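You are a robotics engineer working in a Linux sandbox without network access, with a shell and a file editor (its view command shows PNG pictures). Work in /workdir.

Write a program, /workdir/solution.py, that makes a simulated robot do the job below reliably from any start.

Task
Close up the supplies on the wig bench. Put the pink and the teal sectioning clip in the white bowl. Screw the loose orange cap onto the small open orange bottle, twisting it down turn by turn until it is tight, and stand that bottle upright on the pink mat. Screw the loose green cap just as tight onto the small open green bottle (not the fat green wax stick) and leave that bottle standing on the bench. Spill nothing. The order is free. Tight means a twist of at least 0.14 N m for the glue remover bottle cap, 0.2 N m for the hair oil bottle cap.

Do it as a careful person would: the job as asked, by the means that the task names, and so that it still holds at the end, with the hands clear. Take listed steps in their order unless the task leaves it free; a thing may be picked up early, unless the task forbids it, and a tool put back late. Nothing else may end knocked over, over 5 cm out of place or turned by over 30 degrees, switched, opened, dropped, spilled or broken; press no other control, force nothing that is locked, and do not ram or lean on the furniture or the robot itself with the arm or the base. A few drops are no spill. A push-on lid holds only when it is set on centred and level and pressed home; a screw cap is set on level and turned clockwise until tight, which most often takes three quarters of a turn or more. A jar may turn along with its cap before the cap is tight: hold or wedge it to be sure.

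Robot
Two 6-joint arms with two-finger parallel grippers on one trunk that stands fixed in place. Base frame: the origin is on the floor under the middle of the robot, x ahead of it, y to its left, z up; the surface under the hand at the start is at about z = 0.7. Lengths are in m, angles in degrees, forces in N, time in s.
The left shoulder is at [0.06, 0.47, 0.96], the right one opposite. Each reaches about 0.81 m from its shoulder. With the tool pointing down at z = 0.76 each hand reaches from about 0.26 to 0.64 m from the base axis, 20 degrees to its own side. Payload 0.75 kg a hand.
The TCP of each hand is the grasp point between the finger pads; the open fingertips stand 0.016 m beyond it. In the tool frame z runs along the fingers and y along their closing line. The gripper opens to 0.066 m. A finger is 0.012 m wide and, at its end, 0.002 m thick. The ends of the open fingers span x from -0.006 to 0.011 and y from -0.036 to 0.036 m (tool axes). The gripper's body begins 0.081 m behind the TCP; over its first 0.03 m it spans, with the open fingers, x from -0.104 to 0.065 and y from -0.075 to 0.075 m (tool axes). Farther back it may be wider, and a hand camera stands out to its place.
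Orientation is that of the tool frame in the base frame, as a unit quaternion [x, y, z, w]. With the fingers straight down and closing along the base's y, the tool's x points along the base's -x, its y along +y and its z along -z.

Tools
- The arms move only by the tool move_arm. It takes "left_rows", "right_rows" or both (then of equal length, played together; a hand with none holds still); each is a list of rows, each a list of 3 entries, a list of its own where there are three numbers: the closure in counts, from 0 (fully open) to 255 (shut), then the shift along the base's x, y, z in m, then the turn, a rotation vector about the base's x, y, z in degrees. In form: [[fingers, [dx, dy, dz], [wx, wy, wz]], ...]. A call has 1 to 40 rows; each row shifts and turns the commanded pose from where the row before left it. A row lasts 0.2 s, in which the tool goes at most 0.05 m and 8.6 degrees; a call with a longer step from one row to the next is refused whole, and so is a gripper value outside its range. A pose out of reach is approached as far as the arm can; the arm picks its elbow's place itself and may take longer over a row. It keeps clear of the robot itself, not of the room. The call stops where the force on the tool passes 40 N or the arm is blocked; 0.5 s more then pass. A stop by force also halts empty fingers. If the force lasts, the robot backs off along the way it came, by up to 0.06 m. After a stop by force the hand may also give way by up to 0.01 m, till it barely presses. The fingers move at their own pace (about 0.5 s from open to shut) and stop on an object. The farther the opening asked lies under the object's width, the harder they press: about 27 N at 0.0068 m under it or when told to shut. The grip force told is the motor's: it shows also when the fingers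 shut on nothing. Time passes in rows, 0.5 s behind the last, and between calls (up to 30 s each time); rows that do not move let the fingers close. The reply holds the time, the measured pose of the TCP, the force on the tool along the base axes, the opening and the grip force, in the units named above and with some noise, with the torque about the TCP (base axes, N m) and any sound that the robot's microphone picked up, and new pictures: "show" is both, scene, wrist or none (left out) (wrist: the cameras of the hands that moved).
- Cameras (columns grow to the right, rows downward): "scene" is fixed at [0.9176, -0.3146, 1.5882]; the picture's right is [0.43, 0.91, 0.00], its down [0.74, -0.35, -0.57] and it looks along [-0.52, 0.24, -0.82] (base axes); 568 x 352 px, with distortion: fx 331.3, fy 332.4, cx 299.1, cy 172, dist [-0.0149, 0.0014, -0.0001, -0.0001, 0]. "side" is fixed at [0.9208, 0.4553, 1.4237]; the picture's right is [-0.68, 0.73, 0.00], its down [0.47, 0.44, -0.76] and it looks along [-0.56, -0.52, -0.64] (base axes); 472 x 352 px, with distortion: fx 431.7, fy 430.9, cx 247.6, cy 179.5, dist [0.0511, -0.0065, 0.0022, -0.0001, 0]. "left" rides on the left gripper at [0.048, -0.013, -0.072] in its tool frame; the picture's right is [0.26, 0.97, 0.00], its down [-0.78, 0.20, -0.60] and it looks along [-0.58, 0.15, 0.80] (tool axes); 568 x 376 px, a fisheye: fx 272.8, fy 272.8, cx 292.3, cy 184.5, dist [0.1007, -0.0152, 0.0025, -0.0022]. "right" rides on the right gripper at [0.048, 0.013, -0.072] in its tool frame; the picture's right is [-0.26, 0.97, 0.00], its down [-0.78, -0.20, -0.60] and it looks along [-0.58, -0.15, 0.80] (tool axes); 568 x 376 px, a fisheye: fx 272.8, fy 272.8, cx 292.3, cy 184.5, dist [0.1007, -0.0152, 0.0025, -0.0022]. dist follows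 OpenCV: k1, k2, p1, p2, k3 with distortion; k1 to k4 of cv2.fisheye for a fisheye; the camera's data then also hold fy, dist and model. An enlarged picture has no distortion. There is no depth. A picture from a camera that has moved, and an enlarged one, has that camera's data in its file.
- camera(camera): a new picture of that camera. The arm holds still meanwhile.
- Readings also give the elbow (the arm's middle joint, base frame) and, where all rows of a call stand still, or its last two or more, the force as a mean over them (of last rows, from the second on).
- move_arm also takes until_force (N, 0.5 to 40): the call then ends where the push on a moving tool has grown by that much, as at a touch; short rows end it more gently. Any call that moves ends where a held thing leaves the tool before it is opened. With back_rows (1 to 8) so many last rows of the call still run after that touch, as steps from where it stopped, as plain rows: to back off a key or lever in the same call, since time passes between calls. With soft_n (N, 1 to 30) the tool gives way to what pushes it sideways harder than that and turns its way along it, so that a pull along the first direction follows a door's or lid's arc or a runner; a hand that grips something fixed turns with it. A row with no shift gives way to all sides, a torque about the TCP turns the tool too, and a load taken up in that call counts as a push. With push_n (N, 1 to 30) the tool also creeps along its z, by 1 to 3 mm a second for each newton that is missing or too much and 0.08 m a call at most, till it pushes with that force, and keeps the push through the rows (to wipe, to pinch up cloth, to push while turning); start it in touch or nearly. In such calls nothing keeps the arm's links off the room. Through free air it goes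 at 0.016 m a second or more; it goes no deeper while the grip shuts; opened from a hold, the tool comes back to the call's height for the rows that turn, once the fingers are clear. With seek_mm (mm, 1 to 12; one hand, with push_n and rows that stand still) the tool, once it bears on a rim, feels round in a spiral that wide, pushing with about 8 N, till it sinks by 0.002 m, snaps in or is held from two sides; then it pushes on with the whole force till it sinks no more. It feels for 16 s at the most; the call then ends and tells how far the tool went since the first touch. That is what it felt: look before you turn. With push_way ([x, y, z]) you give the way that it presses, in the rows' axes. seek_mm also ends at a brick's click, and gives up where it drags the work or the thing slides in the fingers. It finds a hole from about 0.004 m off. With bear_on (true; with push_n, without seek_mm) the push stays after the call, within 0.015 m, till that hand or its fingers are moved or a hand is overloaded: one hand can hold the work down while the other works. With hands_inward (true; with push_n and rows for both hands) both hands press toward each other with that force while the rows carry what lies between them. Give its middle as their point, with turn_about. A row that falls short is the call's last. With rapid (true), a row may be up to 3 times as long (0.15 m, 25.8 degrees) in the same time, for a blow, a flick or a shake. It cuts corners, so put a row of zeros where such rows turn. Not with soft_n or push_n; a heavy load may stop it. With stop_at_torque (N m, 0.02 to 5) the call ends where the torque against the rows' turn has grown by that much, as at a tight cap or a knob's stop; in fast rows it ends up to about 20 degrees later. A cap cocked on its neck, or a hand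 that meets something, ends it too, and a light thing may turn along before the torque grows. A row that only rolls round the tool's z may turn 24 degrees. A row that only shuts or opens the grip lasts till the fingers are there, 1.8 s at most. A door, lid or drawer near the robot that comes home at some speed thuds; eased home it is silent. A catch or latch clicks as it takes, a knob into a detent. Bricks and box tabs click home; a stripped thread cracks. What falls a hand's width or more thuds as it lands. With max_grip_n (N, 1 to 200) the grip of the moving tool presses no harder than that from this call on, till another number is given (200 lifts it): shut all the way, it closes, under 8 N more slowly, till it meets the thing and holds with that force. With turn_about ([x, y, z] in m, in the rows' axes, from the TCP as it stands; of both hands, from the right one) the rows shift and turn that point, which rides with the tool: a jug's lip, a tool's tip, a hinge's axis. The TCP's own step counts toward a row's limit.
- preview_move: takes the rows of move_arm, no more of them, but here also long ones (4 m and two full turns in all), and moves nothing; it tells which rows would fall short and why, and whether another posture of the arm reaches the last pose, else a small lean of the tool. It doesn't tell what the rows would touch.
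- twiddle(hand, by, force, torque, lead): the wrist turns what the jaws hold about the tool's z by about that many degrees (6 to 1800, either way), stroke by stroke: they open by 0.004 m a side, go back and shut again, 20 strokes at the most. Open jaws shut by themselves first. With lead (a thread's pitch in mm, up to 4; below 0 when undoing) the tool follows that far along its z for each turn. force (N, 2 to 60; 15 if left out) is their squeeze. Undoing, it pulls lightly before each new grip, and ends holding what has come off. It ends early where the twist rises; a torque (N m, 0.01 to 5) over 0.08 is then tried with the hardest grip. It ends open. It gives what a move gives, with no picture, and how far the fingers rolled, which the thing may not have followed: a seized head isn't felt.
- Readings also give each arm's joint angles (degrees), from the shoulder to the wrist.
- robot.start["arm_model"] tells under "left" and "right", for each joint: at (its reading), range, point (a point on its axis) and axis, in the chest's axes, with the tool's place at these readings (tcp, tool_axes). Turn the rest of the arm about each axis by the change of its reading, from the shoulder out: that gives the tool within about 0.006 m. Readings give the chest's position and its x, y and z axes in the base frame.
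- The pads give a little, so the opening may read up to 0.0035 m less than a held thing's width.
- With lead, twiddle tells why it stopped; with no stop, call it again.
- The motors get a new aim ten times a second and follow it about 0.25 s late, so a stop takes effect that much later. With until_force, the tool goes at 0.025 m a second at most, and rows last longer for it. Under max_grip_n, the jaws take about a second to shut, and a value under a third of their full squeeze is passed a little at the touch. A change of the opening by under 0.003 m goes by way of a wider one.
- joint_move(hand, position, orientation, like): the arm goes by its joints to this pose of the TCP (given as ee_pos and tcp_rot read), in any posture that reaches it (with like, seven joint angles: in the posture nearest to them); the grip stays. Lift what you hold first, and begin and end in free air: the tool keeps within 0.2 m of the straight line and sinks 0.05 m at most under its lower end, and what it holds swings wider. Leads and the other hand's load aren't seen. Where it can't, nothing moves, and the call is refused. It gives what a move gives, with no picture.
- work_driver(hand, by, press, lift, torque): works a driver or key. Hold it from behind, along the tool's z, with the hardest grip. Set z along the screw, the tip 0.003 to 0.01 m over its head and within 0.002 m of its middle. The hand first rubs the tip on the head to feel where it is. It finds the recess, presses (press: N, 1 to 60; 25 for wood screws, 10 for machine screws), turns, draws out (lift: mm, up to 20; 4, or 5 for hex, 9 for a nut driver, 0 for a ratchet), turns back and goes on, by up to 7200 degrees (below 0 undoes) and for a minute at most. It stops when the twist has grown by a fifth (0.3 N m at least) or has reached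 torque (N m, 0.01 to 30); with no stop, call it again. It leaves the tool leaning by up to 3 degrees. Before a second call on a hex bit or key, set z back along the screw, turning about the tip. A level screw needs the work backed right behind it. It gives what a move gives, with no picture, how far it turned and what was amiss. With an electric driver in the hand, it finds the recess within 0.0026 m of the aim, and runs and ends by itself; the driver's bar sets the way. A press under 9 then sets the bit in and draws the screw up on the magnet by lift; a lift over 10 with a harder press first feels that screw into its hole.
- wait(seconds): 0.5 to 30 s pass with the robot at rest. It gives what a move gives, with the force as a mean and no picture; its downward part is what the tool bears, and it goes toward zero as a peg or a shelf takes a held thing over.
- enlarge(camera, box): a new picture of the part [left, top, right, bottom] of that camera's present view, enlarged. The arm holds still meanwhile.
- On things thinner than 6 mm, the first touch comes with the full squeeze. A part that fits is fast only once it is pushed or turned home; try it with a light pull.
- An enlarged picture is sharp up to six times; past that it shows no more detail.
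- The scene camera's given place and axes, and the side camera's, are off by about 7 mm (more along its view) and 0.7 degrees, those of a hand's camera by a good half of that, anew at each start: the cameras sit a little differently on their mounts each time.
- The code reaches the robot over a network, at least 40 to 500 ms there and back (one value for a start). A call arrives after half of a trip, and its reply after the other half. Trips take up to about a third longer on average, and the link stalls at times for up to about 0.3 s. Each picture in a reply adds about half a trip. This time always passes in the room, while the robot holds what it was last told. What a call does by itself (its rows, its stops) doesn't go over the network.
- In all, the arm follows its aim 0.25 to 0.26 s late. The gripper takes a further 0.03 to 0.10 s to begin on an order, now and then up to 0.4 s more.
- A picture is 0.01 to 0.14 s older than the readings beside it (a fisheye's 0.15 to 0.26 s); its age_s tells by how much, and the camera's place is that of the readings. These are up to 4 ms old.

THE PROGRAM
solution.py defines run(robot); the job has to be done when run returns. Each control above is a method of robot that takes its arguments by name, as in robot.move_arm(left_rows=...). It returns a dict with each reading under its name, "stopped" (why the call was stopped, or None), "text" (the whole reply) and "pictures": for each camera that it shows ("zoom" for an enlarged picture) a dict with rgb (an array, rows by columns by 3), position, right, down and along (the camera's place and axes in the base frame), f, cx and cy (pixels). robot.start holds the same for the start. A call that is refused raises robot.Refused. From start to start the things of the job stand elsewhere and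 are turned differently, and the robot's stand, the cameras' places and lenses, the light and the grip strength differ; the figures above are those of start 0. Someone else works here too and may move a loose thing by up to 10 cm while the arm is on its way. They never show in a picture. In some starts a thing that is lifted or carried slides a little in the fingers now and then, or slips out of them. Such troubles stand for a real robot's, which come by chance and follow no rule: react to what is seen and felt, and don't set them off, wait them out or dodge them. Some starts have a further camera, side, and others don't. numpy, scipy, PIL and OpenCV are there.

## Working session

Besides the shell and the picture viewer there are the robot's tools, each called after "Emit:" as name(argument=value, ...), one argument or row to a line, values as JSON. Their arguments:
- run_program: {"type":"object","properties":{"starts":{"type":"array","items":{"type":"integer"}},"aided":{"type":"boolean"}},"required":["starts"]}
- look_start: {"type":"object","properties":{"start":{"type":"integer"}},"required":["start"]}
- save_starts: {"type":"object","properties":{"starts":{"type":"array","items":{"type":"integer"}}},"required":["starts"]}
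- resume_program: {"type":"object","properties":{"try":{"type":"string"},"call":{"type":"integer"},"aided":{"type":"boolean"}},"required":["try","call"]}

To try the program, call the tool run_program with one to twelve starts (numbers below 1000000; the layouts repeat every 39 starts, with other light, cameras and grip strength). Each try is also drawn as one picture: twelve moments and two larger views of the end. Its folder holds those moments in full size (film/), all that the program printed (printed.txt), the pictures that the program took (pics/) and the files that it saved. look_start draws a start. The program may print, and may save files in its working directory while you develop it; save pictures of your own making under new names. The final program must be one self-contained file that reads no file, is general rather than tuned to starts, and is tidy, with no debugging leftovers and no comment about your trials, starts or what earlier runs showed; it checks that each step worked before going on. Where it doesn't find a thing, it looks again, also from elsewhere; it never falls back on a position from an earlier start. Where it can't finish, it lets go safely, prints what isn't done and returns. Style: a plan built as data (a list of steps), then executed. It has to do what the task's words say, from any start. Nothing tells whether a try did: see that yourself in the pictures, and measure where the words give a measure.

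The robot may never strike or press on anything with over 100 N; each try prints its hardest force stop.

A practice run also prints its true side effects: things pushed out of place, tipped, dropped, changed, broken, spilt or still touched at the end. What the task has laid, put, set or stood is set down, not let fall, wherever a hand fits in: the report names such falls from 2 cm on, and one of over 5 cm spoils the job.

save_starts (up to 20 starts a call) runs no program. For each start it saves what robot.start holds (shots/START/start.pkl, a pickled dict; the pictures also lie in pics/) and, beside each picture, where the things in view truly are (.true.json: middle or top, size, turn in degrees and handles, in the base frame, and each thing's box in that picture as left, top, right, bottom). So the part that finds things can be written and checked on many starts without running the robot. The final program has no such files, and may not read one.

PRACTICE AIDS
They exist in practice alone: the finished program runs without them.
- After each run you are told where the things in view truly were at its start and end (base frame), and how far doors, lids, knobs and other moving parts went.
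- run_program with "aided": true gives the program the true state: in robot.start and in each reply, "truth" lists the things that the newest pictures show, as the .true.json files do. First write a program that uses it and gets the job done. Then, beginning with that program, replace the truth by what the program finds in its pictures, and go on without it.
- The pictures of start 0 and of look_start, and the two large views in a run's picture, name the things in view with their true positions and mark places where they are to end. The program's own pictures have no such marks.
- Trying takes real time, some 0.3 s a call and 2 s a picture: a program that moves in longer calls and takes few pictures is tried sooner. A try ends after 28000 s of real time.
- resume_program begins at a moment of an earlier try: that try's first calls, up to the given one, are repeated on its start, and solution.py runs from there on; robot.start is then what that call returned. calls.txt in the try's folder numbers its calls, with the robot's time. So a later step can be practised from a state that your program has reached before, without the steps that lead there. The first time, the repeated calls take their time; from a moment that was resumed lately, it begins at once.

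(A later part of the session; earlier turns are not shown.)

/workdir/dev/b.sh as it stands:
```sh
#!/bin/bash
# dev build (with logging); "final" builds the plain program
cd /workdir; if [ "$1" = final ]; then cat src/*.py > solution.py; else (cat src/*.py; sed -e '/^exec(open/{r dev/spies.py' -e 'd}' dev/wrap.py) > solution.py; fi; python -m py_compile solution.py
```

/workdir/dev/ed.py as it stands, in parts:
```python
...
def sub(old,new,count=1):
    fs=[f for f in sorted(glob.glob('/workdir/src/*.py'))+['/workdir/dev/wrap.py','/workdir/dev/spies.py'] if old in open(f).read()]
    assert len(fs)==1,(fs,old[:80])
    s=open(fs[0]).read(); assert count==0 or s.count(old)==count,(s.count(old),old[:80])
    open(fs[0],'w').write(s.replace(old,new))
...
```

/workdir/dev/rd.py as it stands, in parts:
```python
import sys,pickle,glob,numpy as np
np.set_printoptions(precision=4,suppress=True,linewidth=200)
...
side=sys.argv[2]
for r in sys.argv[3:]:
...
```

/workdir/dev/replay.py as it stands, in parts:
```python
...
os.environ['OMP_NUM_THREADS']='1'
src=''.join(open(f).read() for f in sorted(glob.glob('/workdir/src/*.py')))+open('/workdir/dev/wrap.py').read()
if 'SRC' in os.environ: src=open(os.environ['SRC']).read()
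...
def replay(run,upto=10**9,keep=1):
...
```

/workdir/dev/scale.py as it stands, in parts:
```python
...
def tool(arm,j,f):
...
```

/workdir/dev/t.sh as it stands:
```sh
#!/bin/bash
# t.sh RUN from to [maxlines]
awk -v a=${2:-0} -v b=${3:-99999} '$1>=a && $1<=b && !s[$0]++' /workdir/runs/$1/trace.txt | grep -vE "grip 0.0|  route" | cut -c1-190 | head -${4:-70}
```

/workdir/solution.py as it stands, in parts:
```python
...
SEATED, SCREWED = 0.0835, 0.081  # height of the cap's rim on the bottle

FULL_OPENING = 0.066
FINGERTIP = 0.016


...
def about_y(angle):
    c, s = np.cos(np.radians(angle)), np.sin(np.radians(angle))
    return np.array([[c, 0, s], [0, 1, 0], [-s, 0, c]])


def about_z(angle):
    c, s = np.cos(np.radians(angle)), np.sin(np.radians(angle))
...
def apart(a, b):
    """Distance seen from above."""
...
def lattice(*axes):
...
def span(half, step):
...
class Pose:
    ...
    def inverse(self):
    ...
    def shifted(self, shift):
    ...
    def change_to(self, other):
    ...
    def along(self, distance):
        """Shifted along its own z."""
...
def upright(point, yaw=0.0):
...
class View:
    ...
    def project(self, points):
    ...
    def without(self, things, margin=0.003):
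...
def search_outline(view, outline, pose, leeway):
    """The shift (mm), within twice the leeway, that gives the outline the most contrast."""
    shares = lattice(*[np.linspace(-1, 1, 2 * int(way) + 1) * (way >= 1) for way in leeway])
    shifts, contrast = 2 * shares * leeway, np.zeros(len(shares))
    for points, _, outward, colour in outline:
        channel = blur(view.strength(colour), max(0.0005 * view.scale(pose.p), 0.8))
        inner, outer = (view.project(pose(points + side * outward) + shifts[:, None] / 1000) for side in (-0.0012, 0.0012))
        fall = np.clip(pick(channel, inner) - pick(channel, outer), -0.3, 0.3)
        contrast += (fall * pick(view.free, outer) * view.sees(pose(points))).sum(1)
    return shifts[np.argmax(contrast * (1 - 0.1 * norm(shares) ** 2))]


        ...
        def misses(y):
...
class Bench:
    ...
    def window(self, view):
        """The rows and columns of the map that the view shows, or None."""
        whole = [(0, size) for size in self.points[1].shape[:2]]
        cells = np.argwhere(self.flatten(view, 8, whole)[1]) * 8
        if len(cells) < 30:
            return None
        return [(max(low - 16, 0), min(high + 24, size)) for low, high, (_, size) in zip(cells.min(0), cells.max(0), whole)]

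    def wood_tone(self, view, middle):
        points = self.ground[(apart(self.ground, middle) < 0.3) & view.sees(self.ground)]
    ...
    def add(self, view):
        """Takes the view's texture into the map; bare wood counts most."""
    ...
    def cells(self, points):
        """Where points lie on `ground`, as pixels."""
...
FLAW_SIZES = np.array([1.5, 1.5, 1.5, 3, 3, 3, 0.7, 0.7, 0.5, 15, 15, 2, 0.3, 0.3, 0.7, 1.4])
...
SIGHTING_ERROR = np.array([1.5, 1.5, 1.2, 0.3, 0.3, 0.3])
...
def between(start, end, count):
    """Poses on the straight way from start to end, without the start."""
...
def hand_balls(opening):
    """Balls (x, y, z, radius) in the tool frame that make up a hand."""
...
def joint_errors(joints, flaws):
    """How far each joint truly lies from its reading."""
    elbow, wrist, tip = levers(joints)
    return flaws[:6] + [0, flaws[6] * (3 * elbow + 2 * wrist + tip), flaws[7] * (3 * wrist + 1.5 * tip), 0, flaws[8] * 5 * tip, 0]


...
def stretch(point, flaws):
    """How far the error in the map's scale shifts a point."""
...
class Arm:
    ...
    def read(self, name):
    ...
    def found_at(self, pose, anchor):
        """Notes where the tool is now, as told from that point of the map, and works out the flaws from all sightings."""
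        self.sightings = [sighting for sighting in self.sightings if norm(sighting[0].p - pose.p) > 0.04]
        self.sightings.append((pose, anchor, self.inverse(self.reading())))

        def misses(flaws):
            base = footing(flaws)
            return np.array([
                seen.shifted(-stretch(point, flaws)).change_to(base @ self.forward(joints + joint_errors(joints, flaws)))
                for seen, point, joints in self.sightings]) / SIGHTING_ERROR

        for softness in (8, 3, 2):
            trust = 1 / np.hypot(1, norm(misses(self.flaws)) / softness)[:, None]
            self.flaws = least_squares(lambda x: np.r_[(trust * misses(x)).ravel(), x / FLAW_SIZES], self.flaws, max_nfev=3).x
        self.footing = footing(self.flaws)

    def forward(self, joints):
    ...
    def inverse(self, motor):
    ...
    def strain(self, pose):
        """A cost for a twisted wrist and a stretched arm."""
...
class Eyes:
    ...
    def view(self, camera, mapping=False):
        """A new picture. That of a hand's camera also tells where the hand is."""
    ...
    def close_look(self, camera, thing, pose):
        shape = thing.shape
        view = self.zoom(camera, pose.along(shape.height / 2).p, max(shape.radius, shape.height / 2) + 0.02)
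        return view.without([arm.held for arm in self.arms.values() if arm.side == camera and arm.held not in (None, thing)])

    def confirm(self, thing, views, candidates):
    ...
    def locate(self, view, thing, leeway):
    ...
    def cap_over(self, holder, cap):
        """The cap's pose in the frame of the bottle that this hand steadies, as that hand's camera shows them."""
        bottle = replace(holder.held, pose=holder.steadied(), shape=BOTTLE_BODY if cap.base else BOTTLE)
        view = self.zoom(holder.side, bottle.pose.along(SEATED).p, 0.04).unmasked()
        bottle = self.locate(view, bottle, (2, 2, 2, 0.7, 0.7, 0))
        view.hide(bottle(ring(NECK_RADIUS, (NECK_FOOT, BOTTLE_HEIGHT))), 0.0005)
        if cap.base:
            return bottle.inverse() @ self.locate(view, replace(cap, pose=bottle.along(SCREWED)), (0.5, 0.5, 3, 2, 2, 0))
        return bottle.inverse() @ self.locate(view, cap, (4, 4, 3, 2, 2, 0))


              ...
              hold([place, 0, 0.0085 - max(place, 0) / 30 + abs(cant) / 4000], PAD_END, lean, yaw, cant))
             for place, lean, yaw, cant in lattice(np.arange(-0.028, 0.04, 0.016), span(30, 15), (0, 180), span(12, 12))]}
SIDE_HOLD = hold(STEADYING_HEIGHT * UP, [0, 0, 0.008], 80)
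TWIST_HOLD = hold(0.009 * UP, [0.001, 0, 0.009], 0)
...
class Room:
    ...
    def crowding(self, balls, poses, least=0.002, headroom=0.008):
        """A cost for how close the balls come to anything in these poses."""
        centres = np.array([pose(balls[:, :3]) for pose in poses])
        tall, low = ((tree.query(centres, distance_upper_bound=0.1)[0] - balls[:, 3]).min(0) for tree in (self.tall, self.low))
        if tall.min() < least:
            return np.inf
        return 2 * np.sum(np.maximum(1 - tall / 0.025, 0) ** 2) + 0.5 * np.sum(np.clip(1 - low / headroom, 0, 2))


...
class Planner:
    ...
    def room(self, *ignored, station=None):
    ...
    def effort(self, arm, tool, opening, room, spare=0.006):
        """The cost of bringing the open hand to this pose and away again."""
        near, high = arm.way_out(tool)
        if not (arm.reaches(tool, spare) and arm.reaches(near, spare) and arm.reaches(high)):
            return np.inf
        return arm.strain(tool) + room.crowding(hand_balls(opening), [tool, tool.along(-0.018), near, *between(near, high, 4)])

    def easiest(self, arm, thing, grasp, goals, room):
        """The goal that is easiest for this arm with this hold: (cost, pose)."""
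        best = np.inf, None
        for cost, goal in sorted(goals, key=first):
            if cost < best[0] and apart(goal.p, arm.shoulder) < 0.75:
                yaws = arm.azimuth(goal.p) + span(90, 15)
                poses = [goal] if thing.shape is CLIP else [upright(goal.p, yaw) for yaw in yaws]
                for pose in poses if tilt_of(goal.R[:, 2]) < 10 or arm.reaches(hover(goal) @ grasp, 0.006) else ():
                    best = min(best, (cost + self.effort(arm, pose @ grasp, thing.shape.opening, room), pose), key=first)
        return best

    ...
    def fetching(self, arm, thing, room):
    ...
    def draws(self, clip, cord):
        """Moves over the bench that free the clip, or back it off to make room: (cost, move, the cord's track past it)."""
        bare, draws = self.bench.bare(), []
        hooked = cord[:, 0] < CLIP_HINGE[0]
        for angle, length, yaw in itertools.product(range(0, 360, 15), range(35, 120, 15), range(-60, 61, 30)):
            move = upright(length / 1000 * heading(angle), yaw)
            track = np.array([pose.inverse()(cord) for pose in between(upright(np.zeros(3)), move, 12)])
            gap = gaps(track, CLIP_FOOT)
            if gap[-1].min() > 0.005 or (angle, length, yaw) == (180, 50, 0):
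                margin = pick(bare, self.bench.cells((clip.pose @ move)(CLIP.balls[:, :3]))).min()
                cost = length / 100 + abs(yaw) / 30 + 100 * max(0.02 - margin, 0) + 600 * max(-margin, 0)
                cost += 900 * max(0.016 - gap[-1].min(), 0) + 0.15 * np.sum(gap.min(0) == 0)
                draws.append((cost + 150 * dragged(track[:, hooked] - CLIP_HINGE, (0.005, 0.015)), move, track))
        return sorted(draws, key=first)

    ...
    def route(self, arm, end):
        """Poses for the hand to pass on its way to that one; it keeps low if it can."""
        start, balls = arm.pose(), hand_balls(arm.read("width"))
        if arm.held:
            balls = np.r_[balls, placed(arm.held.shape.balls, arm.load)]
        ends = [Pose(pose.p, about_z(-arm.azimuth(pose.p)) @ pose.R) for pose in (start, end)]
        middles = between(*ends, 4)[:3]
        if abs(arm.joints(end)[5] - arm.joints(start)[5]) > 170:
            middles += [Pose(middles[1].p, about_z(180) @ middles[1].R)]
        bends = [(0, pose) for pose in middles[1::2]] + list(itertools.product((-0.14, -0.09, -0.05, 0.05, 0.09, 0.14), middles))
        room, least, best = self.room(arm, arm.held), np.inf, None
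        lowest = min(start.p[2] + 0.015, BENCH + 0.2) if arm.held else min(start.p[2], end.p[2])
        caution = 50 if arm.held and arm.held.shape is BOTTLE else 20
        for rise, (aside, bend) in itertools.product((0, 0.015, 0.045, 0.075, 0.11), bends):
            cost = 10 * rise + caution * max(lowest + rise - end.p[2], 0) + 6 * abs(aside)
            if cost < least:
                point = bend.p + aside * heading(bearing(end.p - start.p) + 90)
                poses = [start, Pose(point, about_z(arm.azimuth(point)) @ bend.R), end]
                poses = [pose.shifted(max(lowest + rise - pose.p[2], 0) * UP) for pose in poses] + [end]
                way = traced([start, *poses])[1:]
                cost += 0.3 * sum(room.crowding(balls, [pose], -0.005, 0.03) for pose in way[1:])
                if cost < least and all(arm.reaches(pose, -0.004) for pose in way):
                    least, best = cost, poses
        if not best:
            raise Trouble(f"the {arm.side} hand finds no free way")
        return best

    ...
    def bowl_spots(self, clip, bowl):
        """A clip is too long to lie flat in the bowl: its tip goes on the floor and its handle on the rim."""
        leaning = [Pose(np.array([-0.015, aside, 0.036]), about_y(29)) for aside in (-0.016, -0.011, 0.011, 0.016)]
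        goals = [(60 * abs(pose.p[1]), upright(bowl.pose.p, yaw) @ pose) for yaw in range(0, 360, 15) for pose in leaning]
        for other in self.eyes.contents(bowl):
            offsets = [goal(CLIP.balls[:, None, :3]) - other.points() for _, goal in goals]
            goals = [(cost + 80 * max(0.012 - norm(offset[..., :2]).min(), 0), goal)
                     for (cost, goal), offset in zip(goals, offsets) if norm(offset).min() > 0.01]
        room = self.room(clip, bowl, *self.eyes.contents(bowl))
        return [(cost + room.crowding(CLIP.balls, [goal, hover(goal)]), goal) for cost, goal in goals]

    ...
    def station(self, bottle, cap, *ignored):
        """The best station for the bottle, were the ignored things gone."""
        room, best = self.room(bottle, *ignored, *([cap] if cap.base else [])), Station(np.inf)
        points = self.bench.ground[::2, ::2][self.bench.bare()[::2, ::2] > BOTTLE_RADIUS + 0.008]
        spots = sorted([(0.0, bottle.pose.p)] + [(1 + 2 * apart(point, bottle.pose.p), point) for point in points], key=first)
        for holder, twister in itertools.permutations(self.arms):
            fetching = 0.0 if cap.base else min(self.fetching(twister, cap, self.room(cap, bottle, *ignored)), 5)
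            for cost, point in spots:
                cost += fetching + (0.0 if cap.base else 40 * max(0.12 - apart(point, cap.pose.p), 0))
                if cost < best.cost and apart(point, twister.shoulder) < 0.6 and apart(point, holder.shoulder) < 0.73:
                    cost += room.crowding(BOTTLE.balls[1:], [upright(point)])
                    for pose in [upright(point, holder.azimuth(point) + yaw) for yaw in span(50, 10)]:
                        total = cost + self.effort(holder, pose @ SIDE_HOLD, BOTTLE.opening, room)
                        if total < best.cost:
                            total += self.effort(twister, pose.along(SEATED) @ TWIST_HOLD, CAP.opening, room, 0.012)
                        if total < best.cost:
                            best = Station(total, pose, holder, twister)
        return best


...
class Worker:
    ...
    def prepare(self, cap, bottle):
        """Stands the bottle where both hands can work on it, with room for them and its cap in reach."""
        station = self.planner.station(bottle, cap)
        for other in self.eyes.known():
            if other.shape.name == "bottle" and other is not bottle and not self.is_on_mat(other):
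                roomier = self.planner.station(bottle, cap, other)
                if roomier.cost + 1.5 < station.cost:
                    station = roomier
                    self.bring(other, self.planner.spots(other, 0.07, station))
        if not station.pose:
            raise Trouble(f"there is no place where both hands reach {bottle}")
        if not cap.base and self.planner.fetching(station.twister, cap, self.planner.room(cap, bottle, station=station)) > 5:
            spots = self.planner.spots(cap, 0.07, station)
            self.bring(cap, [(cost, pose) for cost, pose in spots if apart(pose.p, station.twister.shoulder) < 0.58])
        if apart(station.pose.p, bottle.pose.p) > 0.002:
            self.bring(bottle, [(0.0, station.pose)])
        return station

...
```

```bash
cd /workdir && dev/t.sh 034_start175 160 230 | cut -c1-170; python dev/rd.py 034_start175 right 176-184 205-228 262-265 281-284 292-294 310-313 320-322 328-334 | cut -c1-150
```

```text
162      fit (0.2561 -0.0465 0.7187 y-99 t0) [6] -> [(0.2568 -0.0460 0.7193 y-99 t1) 0.763] left orange bottle  
162      check_load left -> None  
164     settle (0.2555 -0.0477 0.7607 y-99 l14) 0.002 0.04 -> None left e[ 0.2  0.1 -0.8] 0.3 
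166     lower left (0.2562 -0.0457 0.7000 y-99 t0) -> None at (0.2582 -0.0479 0.7008 y-99 t0) F[-3.4  7.5  6.3]  
173    fit (0.2562 -0.0457 0.7000 y-99 t0) [6] -> [(0.2579 -0.0472 0.7008 y-99 t0) 1] left orange bottle  
173   > take right orange bottle (-0.0079 0.0000 0.0594 y0 l80)
179    settle (0.2617 -0.0894 0.8005 y95 l80) 0.004 -> None right e[-0.8 -0.4  1.9] 0.4 
180    fit (0.2579 -0.0472 0.7000 y95 t0) [6] -> [(0.2580 -0.0467 0.7012 y95 t2) 0.959] right orange bottle  
181    fit (0.2579 -0.0472 0.7000 y95 t0) [6] -> [(0.2580 -0.0452 0.7016 y95 t1) 0.946] right orange bottle  
184    settle (0.2618 -0.0874 0.7655 y95 l80) 0.003 -> None right e[1.  1.1 0.8] 0.2 
185    fit (0.2580 -0.0452 0.7000 y95 t0) [6] -> [(0.2588 -0.0451 0.7018 y95 t1) 0.966] right orange bottle  
187    settle (0.2597 -0.0524 0.7612 y95 l80) -> None right e[ 0.   0.5 -0. ] 0.4 
188    fit (0.2588 -0.0451 0.7000 y95 t0) [6] -> [(0.2594 -0.0446 0.7022 y95 t0) 0.986] right orange bottle  
189    grip 0 -> None right w0.0323 f31.1 
190   > seat left right orange cap
190    transfer orange cap [[0 (0.2597 -0.0438 0.7951 y95 t0)]] [left] [orange bottle] -> [left (0.5590 0.1870 0.7000 y-15 t0) (-0.0013 0.0000 0.0194 y0 l24)]  
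190    > take left orange cap (-0.0013 0.0000 0.0194 y0 l24)
194     view left -> _ 0.52 [-3.  -3.5 -2.5  0.1 -0.9 -0.4] > [-2.9 -2.8 -2.1  0.1 -0.8 -0.3] s2.1  
195     fit (0.5590 0.1870 0.7000 y-15 t0) [6] -> [(0.5593 0.1908 0.6988 y-15 t0) 1] left orange cap  
198     settle (0.5442 0.1947 0.7513 y-15 l24) 0.003 -> None left e[-0.7 -0.5  0.7] 0.4 
199     fit (0.5593 0.1908 0.7000 y-15 t0) [6] -> [(0.5616 0.1897 0.6985 y-15 t0) 1] left orange cap  
205     settle (0.5603 0.1900 0.7179 y-15 l24) -> None left e[0.5 0.  1. ] 0.6 
206     fit (0.5616 0.1897 0.7000 y-15 t0) [6] -> [(0.5619 0.1903 0.6981 y-15 t0) 1] left orange cap  
207     grip 0 -> None left w0.0222 f30.4 
207    > carry left [[0 (0.2597 -0.0438 0.7951 y95 t0)]] [orange bottle]
213     fit (0.2579 -0.0430 0.8112 y-69 t0) [6] -> [(0.2579 -0.0430 0.8112 y-69 t0) 0] left orange cap  
213     check_load left -> None  
215    settle (0.2605 -0.0414 0.8324 y-68 l24) 0.003 -> None left e[ 0.5 -0.4  0.3] 0.1 
216    fit (0.2608 -0.0423 0.7026 y95 t0) [6] -> [(0.2610 -0.0419 0.7034 y95 t1) 1] right orange bottle  
216    fit (0.2614 -0.0428 0.8119 y-69 t0) [6] -> [(0.2629 -0.0373 0.8157 y-69 t1) 0.855] right orange cap  
216    cap_over right orange cap -> (0.0031 -0.0024 0.1123 y-164 t2)  
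224    feel (-5.6 2.3 3.7) (-4.3 3.3 -1.1) (-2.5 0.2 -1.0) (-1.5 0.9 -1.1) (-1.8 0.3 -1.3) (1.0 1.3 -1.2) (-0.5 -1.7 -5.0) (-0.1 -1.5 -10.3)
229   > tighten left right orange cap 0.14
229    stroke left orange cap -> <19>  
176 joint 209.8  p [0.283, -0.0919, 0.8631] F [3.4, 2.3, 5.2] M [-0.43, -0.05, -0.19] q [36.9, 33.1, 0.0, 129.9, -61.7, -73.0, 18.8] w 0.066 
177 move_ 210.6 1r [ 3.8  1.8 10.4] [ 0.8 -1.4 -0. ] p [0.2827, -0.0921, 0.8631] F [6.1, 3.5, -9.4] M [0.36, 0.08, 0.15] q [36.9, 33.0, 0.0, 129.9, -6
178 move_ 212.6 7r [  2.6   0.2 -67.4] [-0.1  0.5 -0.7] p [0.2833, -0.0928, 0.8033] F [-5.2, -3.2, 10.4] M [-0.49, 0.0, 0.02] q [36.9, 45.4, 0.0, 126.
179 move_ 213.4 1r [-0.4  0.4  7.5] [ 0.3 -0.7  0.1] p [0.2835, -0.0927, 0.8033] F [3.3, 1.2, -8.3] M [0.37, 0.07, 0.03] q [36.9, 45.4, 0.0, 126.0, -5
182 move_ 215.0 1r [0. 0. 0.] [0. 0. 0.] p [0.2834, -0.0927, 0.8034] F [2.9, 2.0, -8.4] M [0.4, 0.06, -0.02] q [36.9, 45.3, 0.0, 126.0, -59.2, -77.3, 
183 move_ 216.6 5r [  0.6   3.6 -44.5] [-0.9  1.1  0.2] p [0.2857, -0.0889, 0.7672] F [-5.0, -5.5, 10.4] M [-0.47, 0.0, 0.06] q [37.3, 52.4, 0.0, 121.
184 move_ 217.4 1r [2.3 0.5 8.5] [ 0.4 -0.8 -0.1] p [0.2858, -0.0888, 0.7672] F [1.7, 1.3, -8.6] M [0.4, 0.06, 0.06] q [37.3, 52.4, 0.0, 121.8, -58.3,
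205 move_ 241.3  p [0.2849, -0.0532, 0.7623] F [-1.6, -1.1, 4.9] M [-0.35, -0.02, -0.03] q [42.2, 54.0, 0.0, 116.3, -54.8, -75.5, 11.7] w 0.0323 
207 move_ 242.6  p [0.285, -0.0532, 0.7623] F [-0.6, -1.0, 5.2] M [-0.22, 0.05, -0.02] q [42.2, 54.0, 0.0, 116.3, -54.8, -75.5, 11.7] w 0.0323 
208 move_ 246.2  p [0.285, -0.0531, 0.7623] F [-0.5, -0.3, 4.4] M [-0.28, -0.02, -0.02] q [42.2, 54.0, 0.0, 116.3, -54.8, -75.5, 11.7] w 0.0323 
209 move_ 249.8  p [0.285, -0.0531, 0.7623] F [-1.2, 0.4, 4.6] M [-0.24, 0.06, 0.01] q [42.2, 54.0, 0.0, 116.3, -54.8, -75.5, 11.7] w 0.0323 
210 move_ 253.4  p [0.285, -0.053, 0.7623] F [-0.7, -1.1, 4.1] M [-0.19, 0.02, 0.04] q [42.2, 54.0, 0.0, 116.3, -54.8, -75.6, 11.7] w 0.0323 
211 move_ 254.4  p [0.2851, -0.053, 0.7623] F [-0.1, 0.0, 3.1] M [-0.18, 0.01, 0.0] q [42.2, 54.0, 0.0, 116.3, -54.8, -75.6, 11.7] w 0.0323 
212 move_ 255.2  p [0.2851, -0.053, 0.7623] F [-0.2, 0.5, 3.5] M [-0.2, 0.01, 0.02] q [42.2, 54.1, 0.0, 116.3, -54.8, -75.6, 11.7] w 0.0323 
214 move_ 256.5  p [0.2851, -0.053, 0.7623] F [-0.3, -0.1, 4.6] M [-0.17, 0.03, 0.0] q [42.2, 54.1, 0.0, 116.2, -54.8, -75.6, 11.7] w 0.0323 
215 move_ 257.4  p [0.2851, -0.053, 0.7623] F [-0.5, 0.3, 4.4] M [-0.15, 0.04, 0.01] q [42.2, 54.1, 0.0, 116.2, -54.8, -75.6, 11.7] w 0.0323 
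217 move_ 259.2  p [0.2851, -0.053, 0.7623] F [-0.4, -0.9, 4.1] M [-0.14, 0.01, 0.0] q [42.2, 54.1, 0.0, 116.2, -54.8, -75.6, 11.7] w 0.0323 
218 move_ 261.4  p [0.2852, -0.0531, 0.7622] F [-1.3, -0.6, 3.6] M [0.05, 0.03, 0.09] q [42.1, 54.1, 0.0, 116.2, -54.7, -75.6, 11.7] w 0.0323 
219 move_ 263.6  p [0.2852, -0.0533, 0.7622] F [-1.1, -2.1, 4.3] M [-0.13, 0.02, -0.08] q [42.1, 54.1, 0.0, 116.2, -54.8, -75.6, 11.7] w 0.0323 
220 move_ 265.4  p [0.2856, -0.0532, 0.7621] F [-0.2, -1.8, 3.2] M [0.1, 0.09, 0.07] q [42.1, 54.1, 0.0, 116.2, -54.7, -75.6, 11.8] w 0.0323 
221 move_ 267.4  p [0.2853, -0.0532, 0.762] F [-0.2, -0.8, 4.3] M [-0.19, -0.03, -0.15] q [42.1, 54.1, 0.0, 116.3, -54.8, -75.6, 11.6] w 0.0323 
222 move_ 269.4  p [0.286, -0.0534, 0.7621] F [0.0, -1.5, 2.7] M [0.13, 0.17, 0.07] q [42.1, 54.1, 0.0, 116.3, -54.7, -75.7, 12.0] w 0.0323 
223 move_ 271.6  p [0.2843, -0.0527, 0.7622] F [-1.9, 1.2, 4.3] M [-0.11, -0.03, -0.1] q [42.2, 54.1, 0.0, 116.2, -54.7, -75.7, 11.4] w 0.0323 
224 move_ 273.2  p [0.2837, -0.0528, 0.7619] F [-0.3, -1.2, 3.8] M [0.03, 0.11, -0.02] q [42.2, 54.1, 0.0, 116.3, -54.9, -75.7, 11.7] w 0.032 
225 move_ 274.0  p [0.2838, -0.0528, 0.7619] F [-1.5, -0.4, 4.6] M [-0.38, 0.01, 0.05] q [42.2, 54.1, 0.0, 116.3, -54.9, -75.7, 11.8] w 0.032 
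226 move_ 275.0  p [0.2838, -0.0527, 0.762] F [-0.8, -1.4, 4.0] M [-0.09, 0.1, 0.07] q [42.2, 54.1, 0.0, 116.3, -54.9, -75.7, 11.8] w 0.032 
227 move_ 276.6  p [0.2839, -0.0527, 0.762] F [0.2, -0.2, 2.6] M [0.0, 0.11, 0.09] q [42.2, 54.1, 0.0, 116.2, -54.9, -75.7, 11.8] w 0.032 
228 move_ 277.8  p [0.284, -0.0527, 0.762] F [0.2, -0.3, 3.8] M [-0.06, 0.04, 0.09] q [42.2, 54.1, 0.0, 116.2, -54.9, -75.7, 11.8] w 0.032 
263 move_ 314.4  p [0.2846, -0.0527, 0.7618] F [0.2, 0.4, 3.5] M [-0.11, 0.06, 0.08] q [42.2, 54.2, 0.0, 116.2, -54.8, -75.7, 11.7] w 0.032 
264 move_ 315.2  p [0.2855, -0.0535, 0.7616] F [1.5, -3.0, 4.3] M [0.26, 0.16, -0.1] q [42.0, 54.2, 0.0, 116.2, -54.9, -75.7, 11.9] w 0.032 
265 move_ 316.0  p [0.2857, -0.0537, 0.7616] F [1.0, -2.8, 3.7] M [-0.14, 0.02, 0.02] q [42.0, 54.2, 0.0, 116.2, -54.9, -75.7, 11.9] w 0.032 
281 move_ 329.1  p [0.2839, -0.0527, 0.7618] F [0.2, 0.4, 3.2] M [-0.03, -0.11, -0.01] q [42.3, 54.1, 0.0, 116.2, -54.8, -75.7, 11.1] w 0.032 
282 move_ 329.9  p [0.2838, -0.0526, 0.7618] F [-0.9, 0.5, 2.6] M [0.12, -0.09, 0.05] q [42.3, 54.1, 0.0, 116.2, -54.8, -75.7, 11.1] w 0.032 
283 move_ 330.7  p [0.2838, -0.0525, 0.7618] F [-0.4, 0.8, 2.3] M [-0.2, -0.12, 0.02] q [42.3, 54.1, 0.0, 116.2, -54.8, -75.7, 11.1] w 0.032 
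284 move_ 332.1  p [0.284, -0.0526, 0.7618] F [-1.1, -0.2, 2.2] M [0.1, -0.06, 0.11] q [42.3, 54.1, 0.0, 116.2, -54.8, -75.7, 11.3] w 0.032 
292 move_ 342.2  p [0.2842, -0.0528, 0.7617] F [-0.6, 0.0, 3.3] M [-0.01, 0.0, 0.06] q [42.2, 54.2, 0.0, 116.2, -54.8, -75.7, 11.5] w 0.032 
293 move_ 343.1  p [0.2849, -0.0535, 0.7616] F [1.2, -2.6, 4.6] M [0.08, 0.06, -0.05] q [42.1, 54.2, 0.0, 116.2, -54.9, -75.7, 11.7] w 0.032 
294 move_ 344.0  p [0.2851, -0.0536, 0.7616] F [0.0, -3.0, 3.5] M [-0.34, 0.03, 0.03] q [42.0, 54.2, 0.0, 116.2, -54.9, -75.7, 11.7] w 0.032 
310 move_ 356.7  p [0.2866, -0.0542, 0.762] F [-0.2, -2.1, 2.4] M [-0.05, -0.06, 0.01] q [41.9, 54.2, 0.0, 116.3, -54.7, -75.7, 11.4] w 0.032 
311 move_ 357.5  p [0.2867, -0.0543, 0.7615] F [0.4, -2.6, 3.0] M [0.07, -0.03, 0.02] q [41.9, 54.2, 0.0, 116.3, -54.7, -75.7, 11.4] w 0.032 
312 move_ 358.3  p [0.2867, -0.0543, 0.7615] F [-0.3, -3.5, 3.1] M [0.04, -0.02, 0.09] q [41.9, 54.2, 0.0, 116.3, -54.7, -75.7, 11.4] w 0.032 
313 move_ 360.1  p [0.285, -0.0524, 0.7624] F [-1.0, 0.3, 1.9] M [0.41, 0.03, -0.02] q [42.3, 54.1, 0.0, 116.2, -54.6, -75.8, 11.5] w 0.032 
320 move_ 368.9  p [0.2849, -0.0526, 0.7621] F [-0.4, 0.8, 4.0] M [-0.3, -0.04, -0.05] q [42.2, 54.1, 0.0, 116.2, -54.7, -75.7, 11.5] w 0.032 
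321 move_ 369.6  p [0.2864, -0.0537, 0.7621] F [1.2, -1.7, 0.9] M [0.49, 0.06, 0.03] q [42.0, 54.1, 0.0, 116.2, -54.7, -75.7, 11.5] w 0.032 
322 move_ 370.4  p [0.2868, -0.054, 0.762] F [0.0, -2.0, 3.2] M [0.21, 0.12, 0.02] q [41.9, 54.1, 0.0, 116.2, -54.7, -75.7, 11.8] w 0.032 
328 move_ 375.4  p [0.288, -0.0542, 0.7619] F [0.9, -1.9, 2.7] M [0.21, 0.29, -0.14] q [41.8, 54.1, 0.0, 116.2, -54.5, -75.7, 12.5] w 0.032 
329 move_ 376.2  p [0.2881, -0.0542, 0.7619] F [0.2, -0.1, 2.7] M [0.0, 0.27, -0.21] q [41.8, 54.1, 0.0, 116.2, -54.5, -75.7, 12.6] w 0.032 
330 move_ 377.0  p [0.2882, -0.0542, 0.7619] F [1.5, -1.8, 3.7] M [0.31, 0.34, -0.04] q [41.8, 54.1, 0.0, 116.2, -54.5, -75.7, 12.6] w 0.032 
331 move_ 378.8  p [0.2873, -0.0541, 0.7618] F [0.0, -1.0, 2.7] M [-0.17, 0.0, -0.07] q [41.9, 54.1, 0.0, 116.2, -54.6, -75.7, 11.7] w 0.032 
332 move_ 380.5  p [0.2872, -0.0539, 0.7619] F [-0.1, -1.3, 3.5] M [0.02, 0.0, -0.06] q [41.9, 54.1, 0.0, 116.2, -54.6, -75.7, 11.6] w 0.032 
333 move_ 381.5  p [0.2871, -0.0539, 0.7619] F [0.7, -0.8, 3.2] M [0.0, 0.04, -0.07] q [41.9, 54.1, 0.0, 116.2, -54.6, -75.7, 11.6] w 0.032 
334 move_ 382.3  p [0.287, -0.0538, 0.7619] F [0.5, -1.5, 3.4] M [0.04, 0.02, -0.06] q [41.9, 54.1, 0.0, 116.2, -54.6, -75.7, 11.6] w 0.032 
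```

```bash
cd /workdir && dev/b.sh final && wc solution.py && awk 'length>120{print FILENAME":"FNR": "length}' solution.py; python -m pyflakes solution.py 2>&1 | head; python - <<'E'
import re,ast
s=open('/workdir/solution.py').read()
t=ast.parse(s)
names=set()
for n in ast.walk(t):
    if isinstance(n,(ast.FunctionDef,ast.ClassDef)): names.add(n.name)
for n in t.body:
    if isinstance(n,ast.Assign):
        for x in ast.walk(n.targets[0]):
            if isinstance(x,ast.Name): names.add(x.id)
print([n for n in names if len(re.findall(r'\b'+n+r'\b',s))<2])
print([l for l in s.splitlines() if 'open(' in l or 'truth' in l or 'pickle' in l])
E
grep -n '#' solution.py
```

```text
 1913 10857 93727 solution.py
solution.py:401: 123
solution.py:480: 124
solution.py:799: 130
solution.py:857: 122
solution.py:864: 121
solution.py:869: 126
solution.py:1143: 125
solution.py:1239: 121
solution.py:1257: 122
solution.py:1290: 127
solution.py:1326: 127
solution.py:1336: 121
solution.py:1356: 123
solution.py:1408: 129
solution.py:1454: 122
solution.py:1476: 126
solution.py:1741: 125
python3.13: No module named pyflakes
['__matmul__', '__call__', 'FINGERTIP', '__post_init__', '__str__']
[]
29:# From a clip's handle to its tip: the place along it, the height of its back and the width of its underside.
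33:SEATED, SCREWED = 0.0835, 0.081  # height of the cap's rim on the bottle
43:# ---------------------------------------------------------------- geometry
159:# ---------------------------------------------------------------- pictures
162:# Hue angle, its tolerance and the least saturation, in the plane of log(R/G) and log(B/G).
288:# ---------------------------------------------------------------- outlines
289:# An outline is a list of (points, tangents, outward directions, colour inside), in the thing's frame.
434:# ---------------------------------------------------------------- the bench map
591:# ---------------------------------------------------------------- the things
650:    pose: Pose = None  # None till it is found
651:    base: "Thing" = None  # what it has been put in or on
652:    home: Pose = None  # where it was first seen
725:# ---------------------------------------------------------------- the arms
739:# The likely size of an arm's flaws: six joint offsets, three sags, and the map's shift (mm), turn and stretch (%).
829:        self.mount = None  # the camera in the tool frame
830:        self.held, self.load = None, None  # the carried thing, and its pose in the tool frame
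1061:# ---------------------------------------------------------------- looking
1065:# How far a thing may be from where it is thought to be: shifts in mm and turns in degrees.
1133:            # Seen twice from one viewpoint, the floor would match as well as the bench.
1243:# ---------------------------------------------------------------- choosing holds, places and ways
1261:# Half the length and half the width of what a clip, and the fingers round it, cover of the bench.
1492:# ---------------------------------------------------------------- handling
1494:# Where the hands look from, one after the other: the angle toward the other arm, the distance and the lean.
1855:# ---------------------------------------------------------------- the plan
```

```bash
cd /workdir && cat dev/ed.py && python - <<'E'
import sys; sys.path.insert(0,'dev')
from ed import *
sub('FULL_OPENING = 0.066\nFINGERTIP = 0.016\n','FULL_OPENING = 0.066\n')
sub('''        inner, outer = (view.project(pose(points + side * outward) + shifts[:, None] / 1000) for side in (-0.0012, 0.0012))
''','''        inner, outer = (view.project(pose(points + side * outward) + shifts[:, None] / 1000)
                        for side in (-0.0012, 0.0012))
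''')
sub('''        return [(max(low - 16, 0), min(high + 24, size)) for low, high, (_, size) in zip(cells.min(0), cells.max(0), whole)]
''','''        return [(max(low - 16, 0), min(high + 24, size))
                for low, high, (_, size) in zip(cells.min(0), cells.max(0), whole)]
''')
sub('''    return flaws[:6] + [0, flaws[6] * (3 * elbow + 2 * wrist + tip), flaws[7] * (3 * wrist + 1.5 * tip), 0, flaws[8] * 5 * tip, 0]
''','''    sags = flaws[6:9] * [3 * elbow + 2 * wrist + tip, 3 * wrist + 1.5 * tip, 5 * tip]
    return flaws[:6] + [0, sags[0], sags[1], 0, sags[2], 0]
''')
sub('''"""Notes where the tool is now, as told from that point of the map, and works out the flaws from all sightings."""''',
    '''"""Notes where the tool is, as told from that point of the map. All such sightings give the flaws."""''')
sub('''            return np.array([
                seen.shifted(-stretch(point, flaws)).change_to(base @ self.forward(joints + joint_errors(joints, flaws)))
                for seen, point, joints in self.sightings]) / SIGHTING_ERROR
''','''            pairs = [(seen.shifted(-stretch(point, flaws)), base @ self.forward(joints + joint_errors(joints, flaws)))
                     for seen, point, joints in self.sightings]
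            return np.array([seen.change_to(reckoned) for seen, reckoned in pairs]) / SIGHTING_ERROR
''')
sub('''            self.flaws = least_squares(lambda x: np.r_[(trust * misses(x)).ravel(), x / FLAW_SIZES], self.flaws, max_nfev=3).x
''','''            self.flaws = least_squares(
                lambda x: np.r_[(trust * misses(x)).ravel(), x / FLAW_SIZES], self.flaws, max_nfev=3).x
''')
sub('''        return view.without([arm.held for arm in self.arms.values() if arm.side == camera and arm.held not in (None, thing)])
''','''        held = self.arms[camera].held if camera in self.arms else None
        return view.without([] if held in (None, thing) else [held])
''')
sub('''            return bottle.inverse() @ self.locate(view, replace(cap, pose=bottle.along(SCREWED)), (0.5, 0.5, 3, 2, 2, 0))
''','''            screwed = replace(cap, pose=bottle.along(SCREWED))
            return bottle.inverse() @ self.locate(view, screwed, (0.5, 0.5, 3, 2, 2, 0))
''')
sub('''             for place, lean, yaw, cant in lattice(np.arange(-0.028, 0.04, 0.016), span(30, 15), (0, 180), span(12, 12))]}
''','''             for place, lean, yaw, cant in lattice(span(0.032, 0.016) + 0.004, span(30, 15), (0, 180), span(12, 12))]}
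''')
sub('''        tall, low = ((tree.query(centres, distance_upper_bound=0.1)[0] - balls[:, 3]).min(0) for tree in (self.tall, self.low))
''','''        tall, low = ((tree.query(centres, distance_upper_bound=0.1)[0] - balls[:, 3]).min(0)
                     for tree in (self.tall, self.low))
''')
sub('''        return arm.strain(tool) + room.crowding(hand_balls(opening), [tool, tool.along(-0.018), near, *between(near, high, 4)])
''','''        way = [tool, tool.along(-0.018), near, *between(near, high, 4)]
        return arm.strain(tool) + room.crowding(hand_balls(opening), way)
''')
sub('''                    best = min(best, (cost + self.effort(arm, pose @ grasp, thing.shape.opening, room), pose), key=first)
''','''                    effort = self.effort(arm, pose @ grasp, thing.shape.opening, room)
                    best = min(best, (cost + effort, pose), key=first)
''')
sub('''"""Moves over the bench that free the clip, or back it off to make room: (cost, move, the cord's track past it)."""''',
    '''"""Moves over the bench that free the clip, or back it off to make room: (cost, move, the cord's track)."""''')
sub('''        bends = [(0, pose) for pose in middles[1::2]] + list(itertools.product((-0.14, -0.09, -0.05, 0.05, 0.09, 0.14), middles))
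''','''        bends = [(0, pose) for pose in middles[1::2]]
        bends += itertools.product((-0.14, -0.09, -0.05, 0.05, 0.09, 0.14), middles)
''')
sub('''        goals = [(60 * abs(pose.p[1]), upright(bowl.pose.p, yaw) @ pose) for yaw in range(0, 360, 15) for pose in leaning]
''','''        goals = [(60 * abs(pose.p[1]), upright(bowl.pose.p, yaw) @ pose)
                 for yaw in range(0, 360, 15) for pose in leaning]
''')
sub('''        spots = sorted([(0.0, bottle.pose.p)] + [(1 + 2 * apart(point, bottle.pose.p), point) for point in points], key=first)
''','''        spots = [(0.0, bottle.pose.p)]
        spots += sorted([(1 + 2 * apart(point, bottle.pose.p), point) for point in points], key=first)
''')
sub('''        if not cap.base and self.planner.fetching(station.twister, cap, self.planner.room(cap, bottle, station=station)) > 5:
''','''        room = self.planner.room(cap, bottle, station=station)
        if not cap.base and self.planner.fetching(station.twister, cap, room) > 5:
''')
E
python -c "
import numpy as np
print(np.arange(-0.028,0.04,0.016), np.arange(-.032,.032+.008,.016)+.004)"
dev/b.sh final; awk 'length>120{print FILENAME":"FNR": "length}' solution.py
python - <<'E'
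import sys; sys.path.insert(0,'/workdir/dev')
from replay import *
replay('034_start175')
E
tail -5 /tmp/trace.txt | cut -c1-200; tail -5 runs/034_start175/trace.txt | cut -c1-200
```

```text
import glob
def sub(old,new,count=1):
    fs=[f for f in sorted(glob.glob('/workdir/src/*.py'))+['/workdir/dev/wrap.py','/workdir/dev/spies.py'] if old in open(f).read()]
    assert len(fs)==1,(fs,old[:80])
    s=open(fs[0]).read(); assert count==0 or s.count(old)==count,(s.count(old),old[:80])
    open(fs[0],'w').write(s.replace(old,new))
def block(start,end,new):
    fs=[f for f in sorted(glob.glob('/workdir/src/*.py')) if start in open(f).read()]
    assert len(fs)==1,(fs,start)
    s=open(fs[0]).read(); assert s.count(start)==1,start
    a=s.index(start); b=s.index(end,a+1) if end else len(s)
    open(fs[0],'w').write(s[:a]+new+s[b:])
[-0.028 -0.012  0.004  0.02   0.036] [-0.028 -0.012  0.004  0.02   0.036]
Trying to screw the orange cap tight: the orange cap does not show where it should be.
Done: put the pink clip in the bowl.
Done: put the teal clip in the bowl.
Done: screw the orange cap tight.
Done: stand the orange bottle on the mat.
Done: screw the green cap tight.
Done: leave the green bottle standing near its place.
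Twist measured on the orange cap: 0.22 N m.
Twist measured on the green cap: 0.28 N m.
643    fit (0.2835 0.0623 0.7000 y0 t0) [6] 0.05 -> [(0.2834 0.0652 0.7000 y0 t0) 0.885] left white bowl  
644    fit (0.5839 -0.1588 0.7030 y31 t0) [6] 0.05 -> [(0.5841 -0.1591 0.7019 y31 t1) 1] scene orange bottle  
645    fit (0.4262 0.0595 0.7000 y85 t0) [6] 0.05 -> [(0.4304 0.0578 0.6986 y85 t1) 0.973] scene green bottle  
645    shows_inside teal clip -> True  
645    shows_inside pink clip -> True  
643    fit (0.2835 0.0623 0.7000 y0 t0) [6] 0.05 -> [(0.2834 0.0652 0.7000 y0 t0) 0.885] left white bowl  
644    fit (0.5839 -0.1588 0.7030 y31 t0) [6] 0.05 -> [(0.5841 -0.1591 0.7019 y31 t1) 1] scene orange bottle  
645    fit (0.4262 0.0595 0.7000 y85 t0) [6] 0.05 -> [(0.4304 0.0578 0.6986 y85 t1) 0.973] scene green bottle  
645    shows_inside teal clip -> True  
645    shows_inside pink clip -> True  
```

```bash
cd /workdir && dev/b.sh
```

```text
(no output)
```

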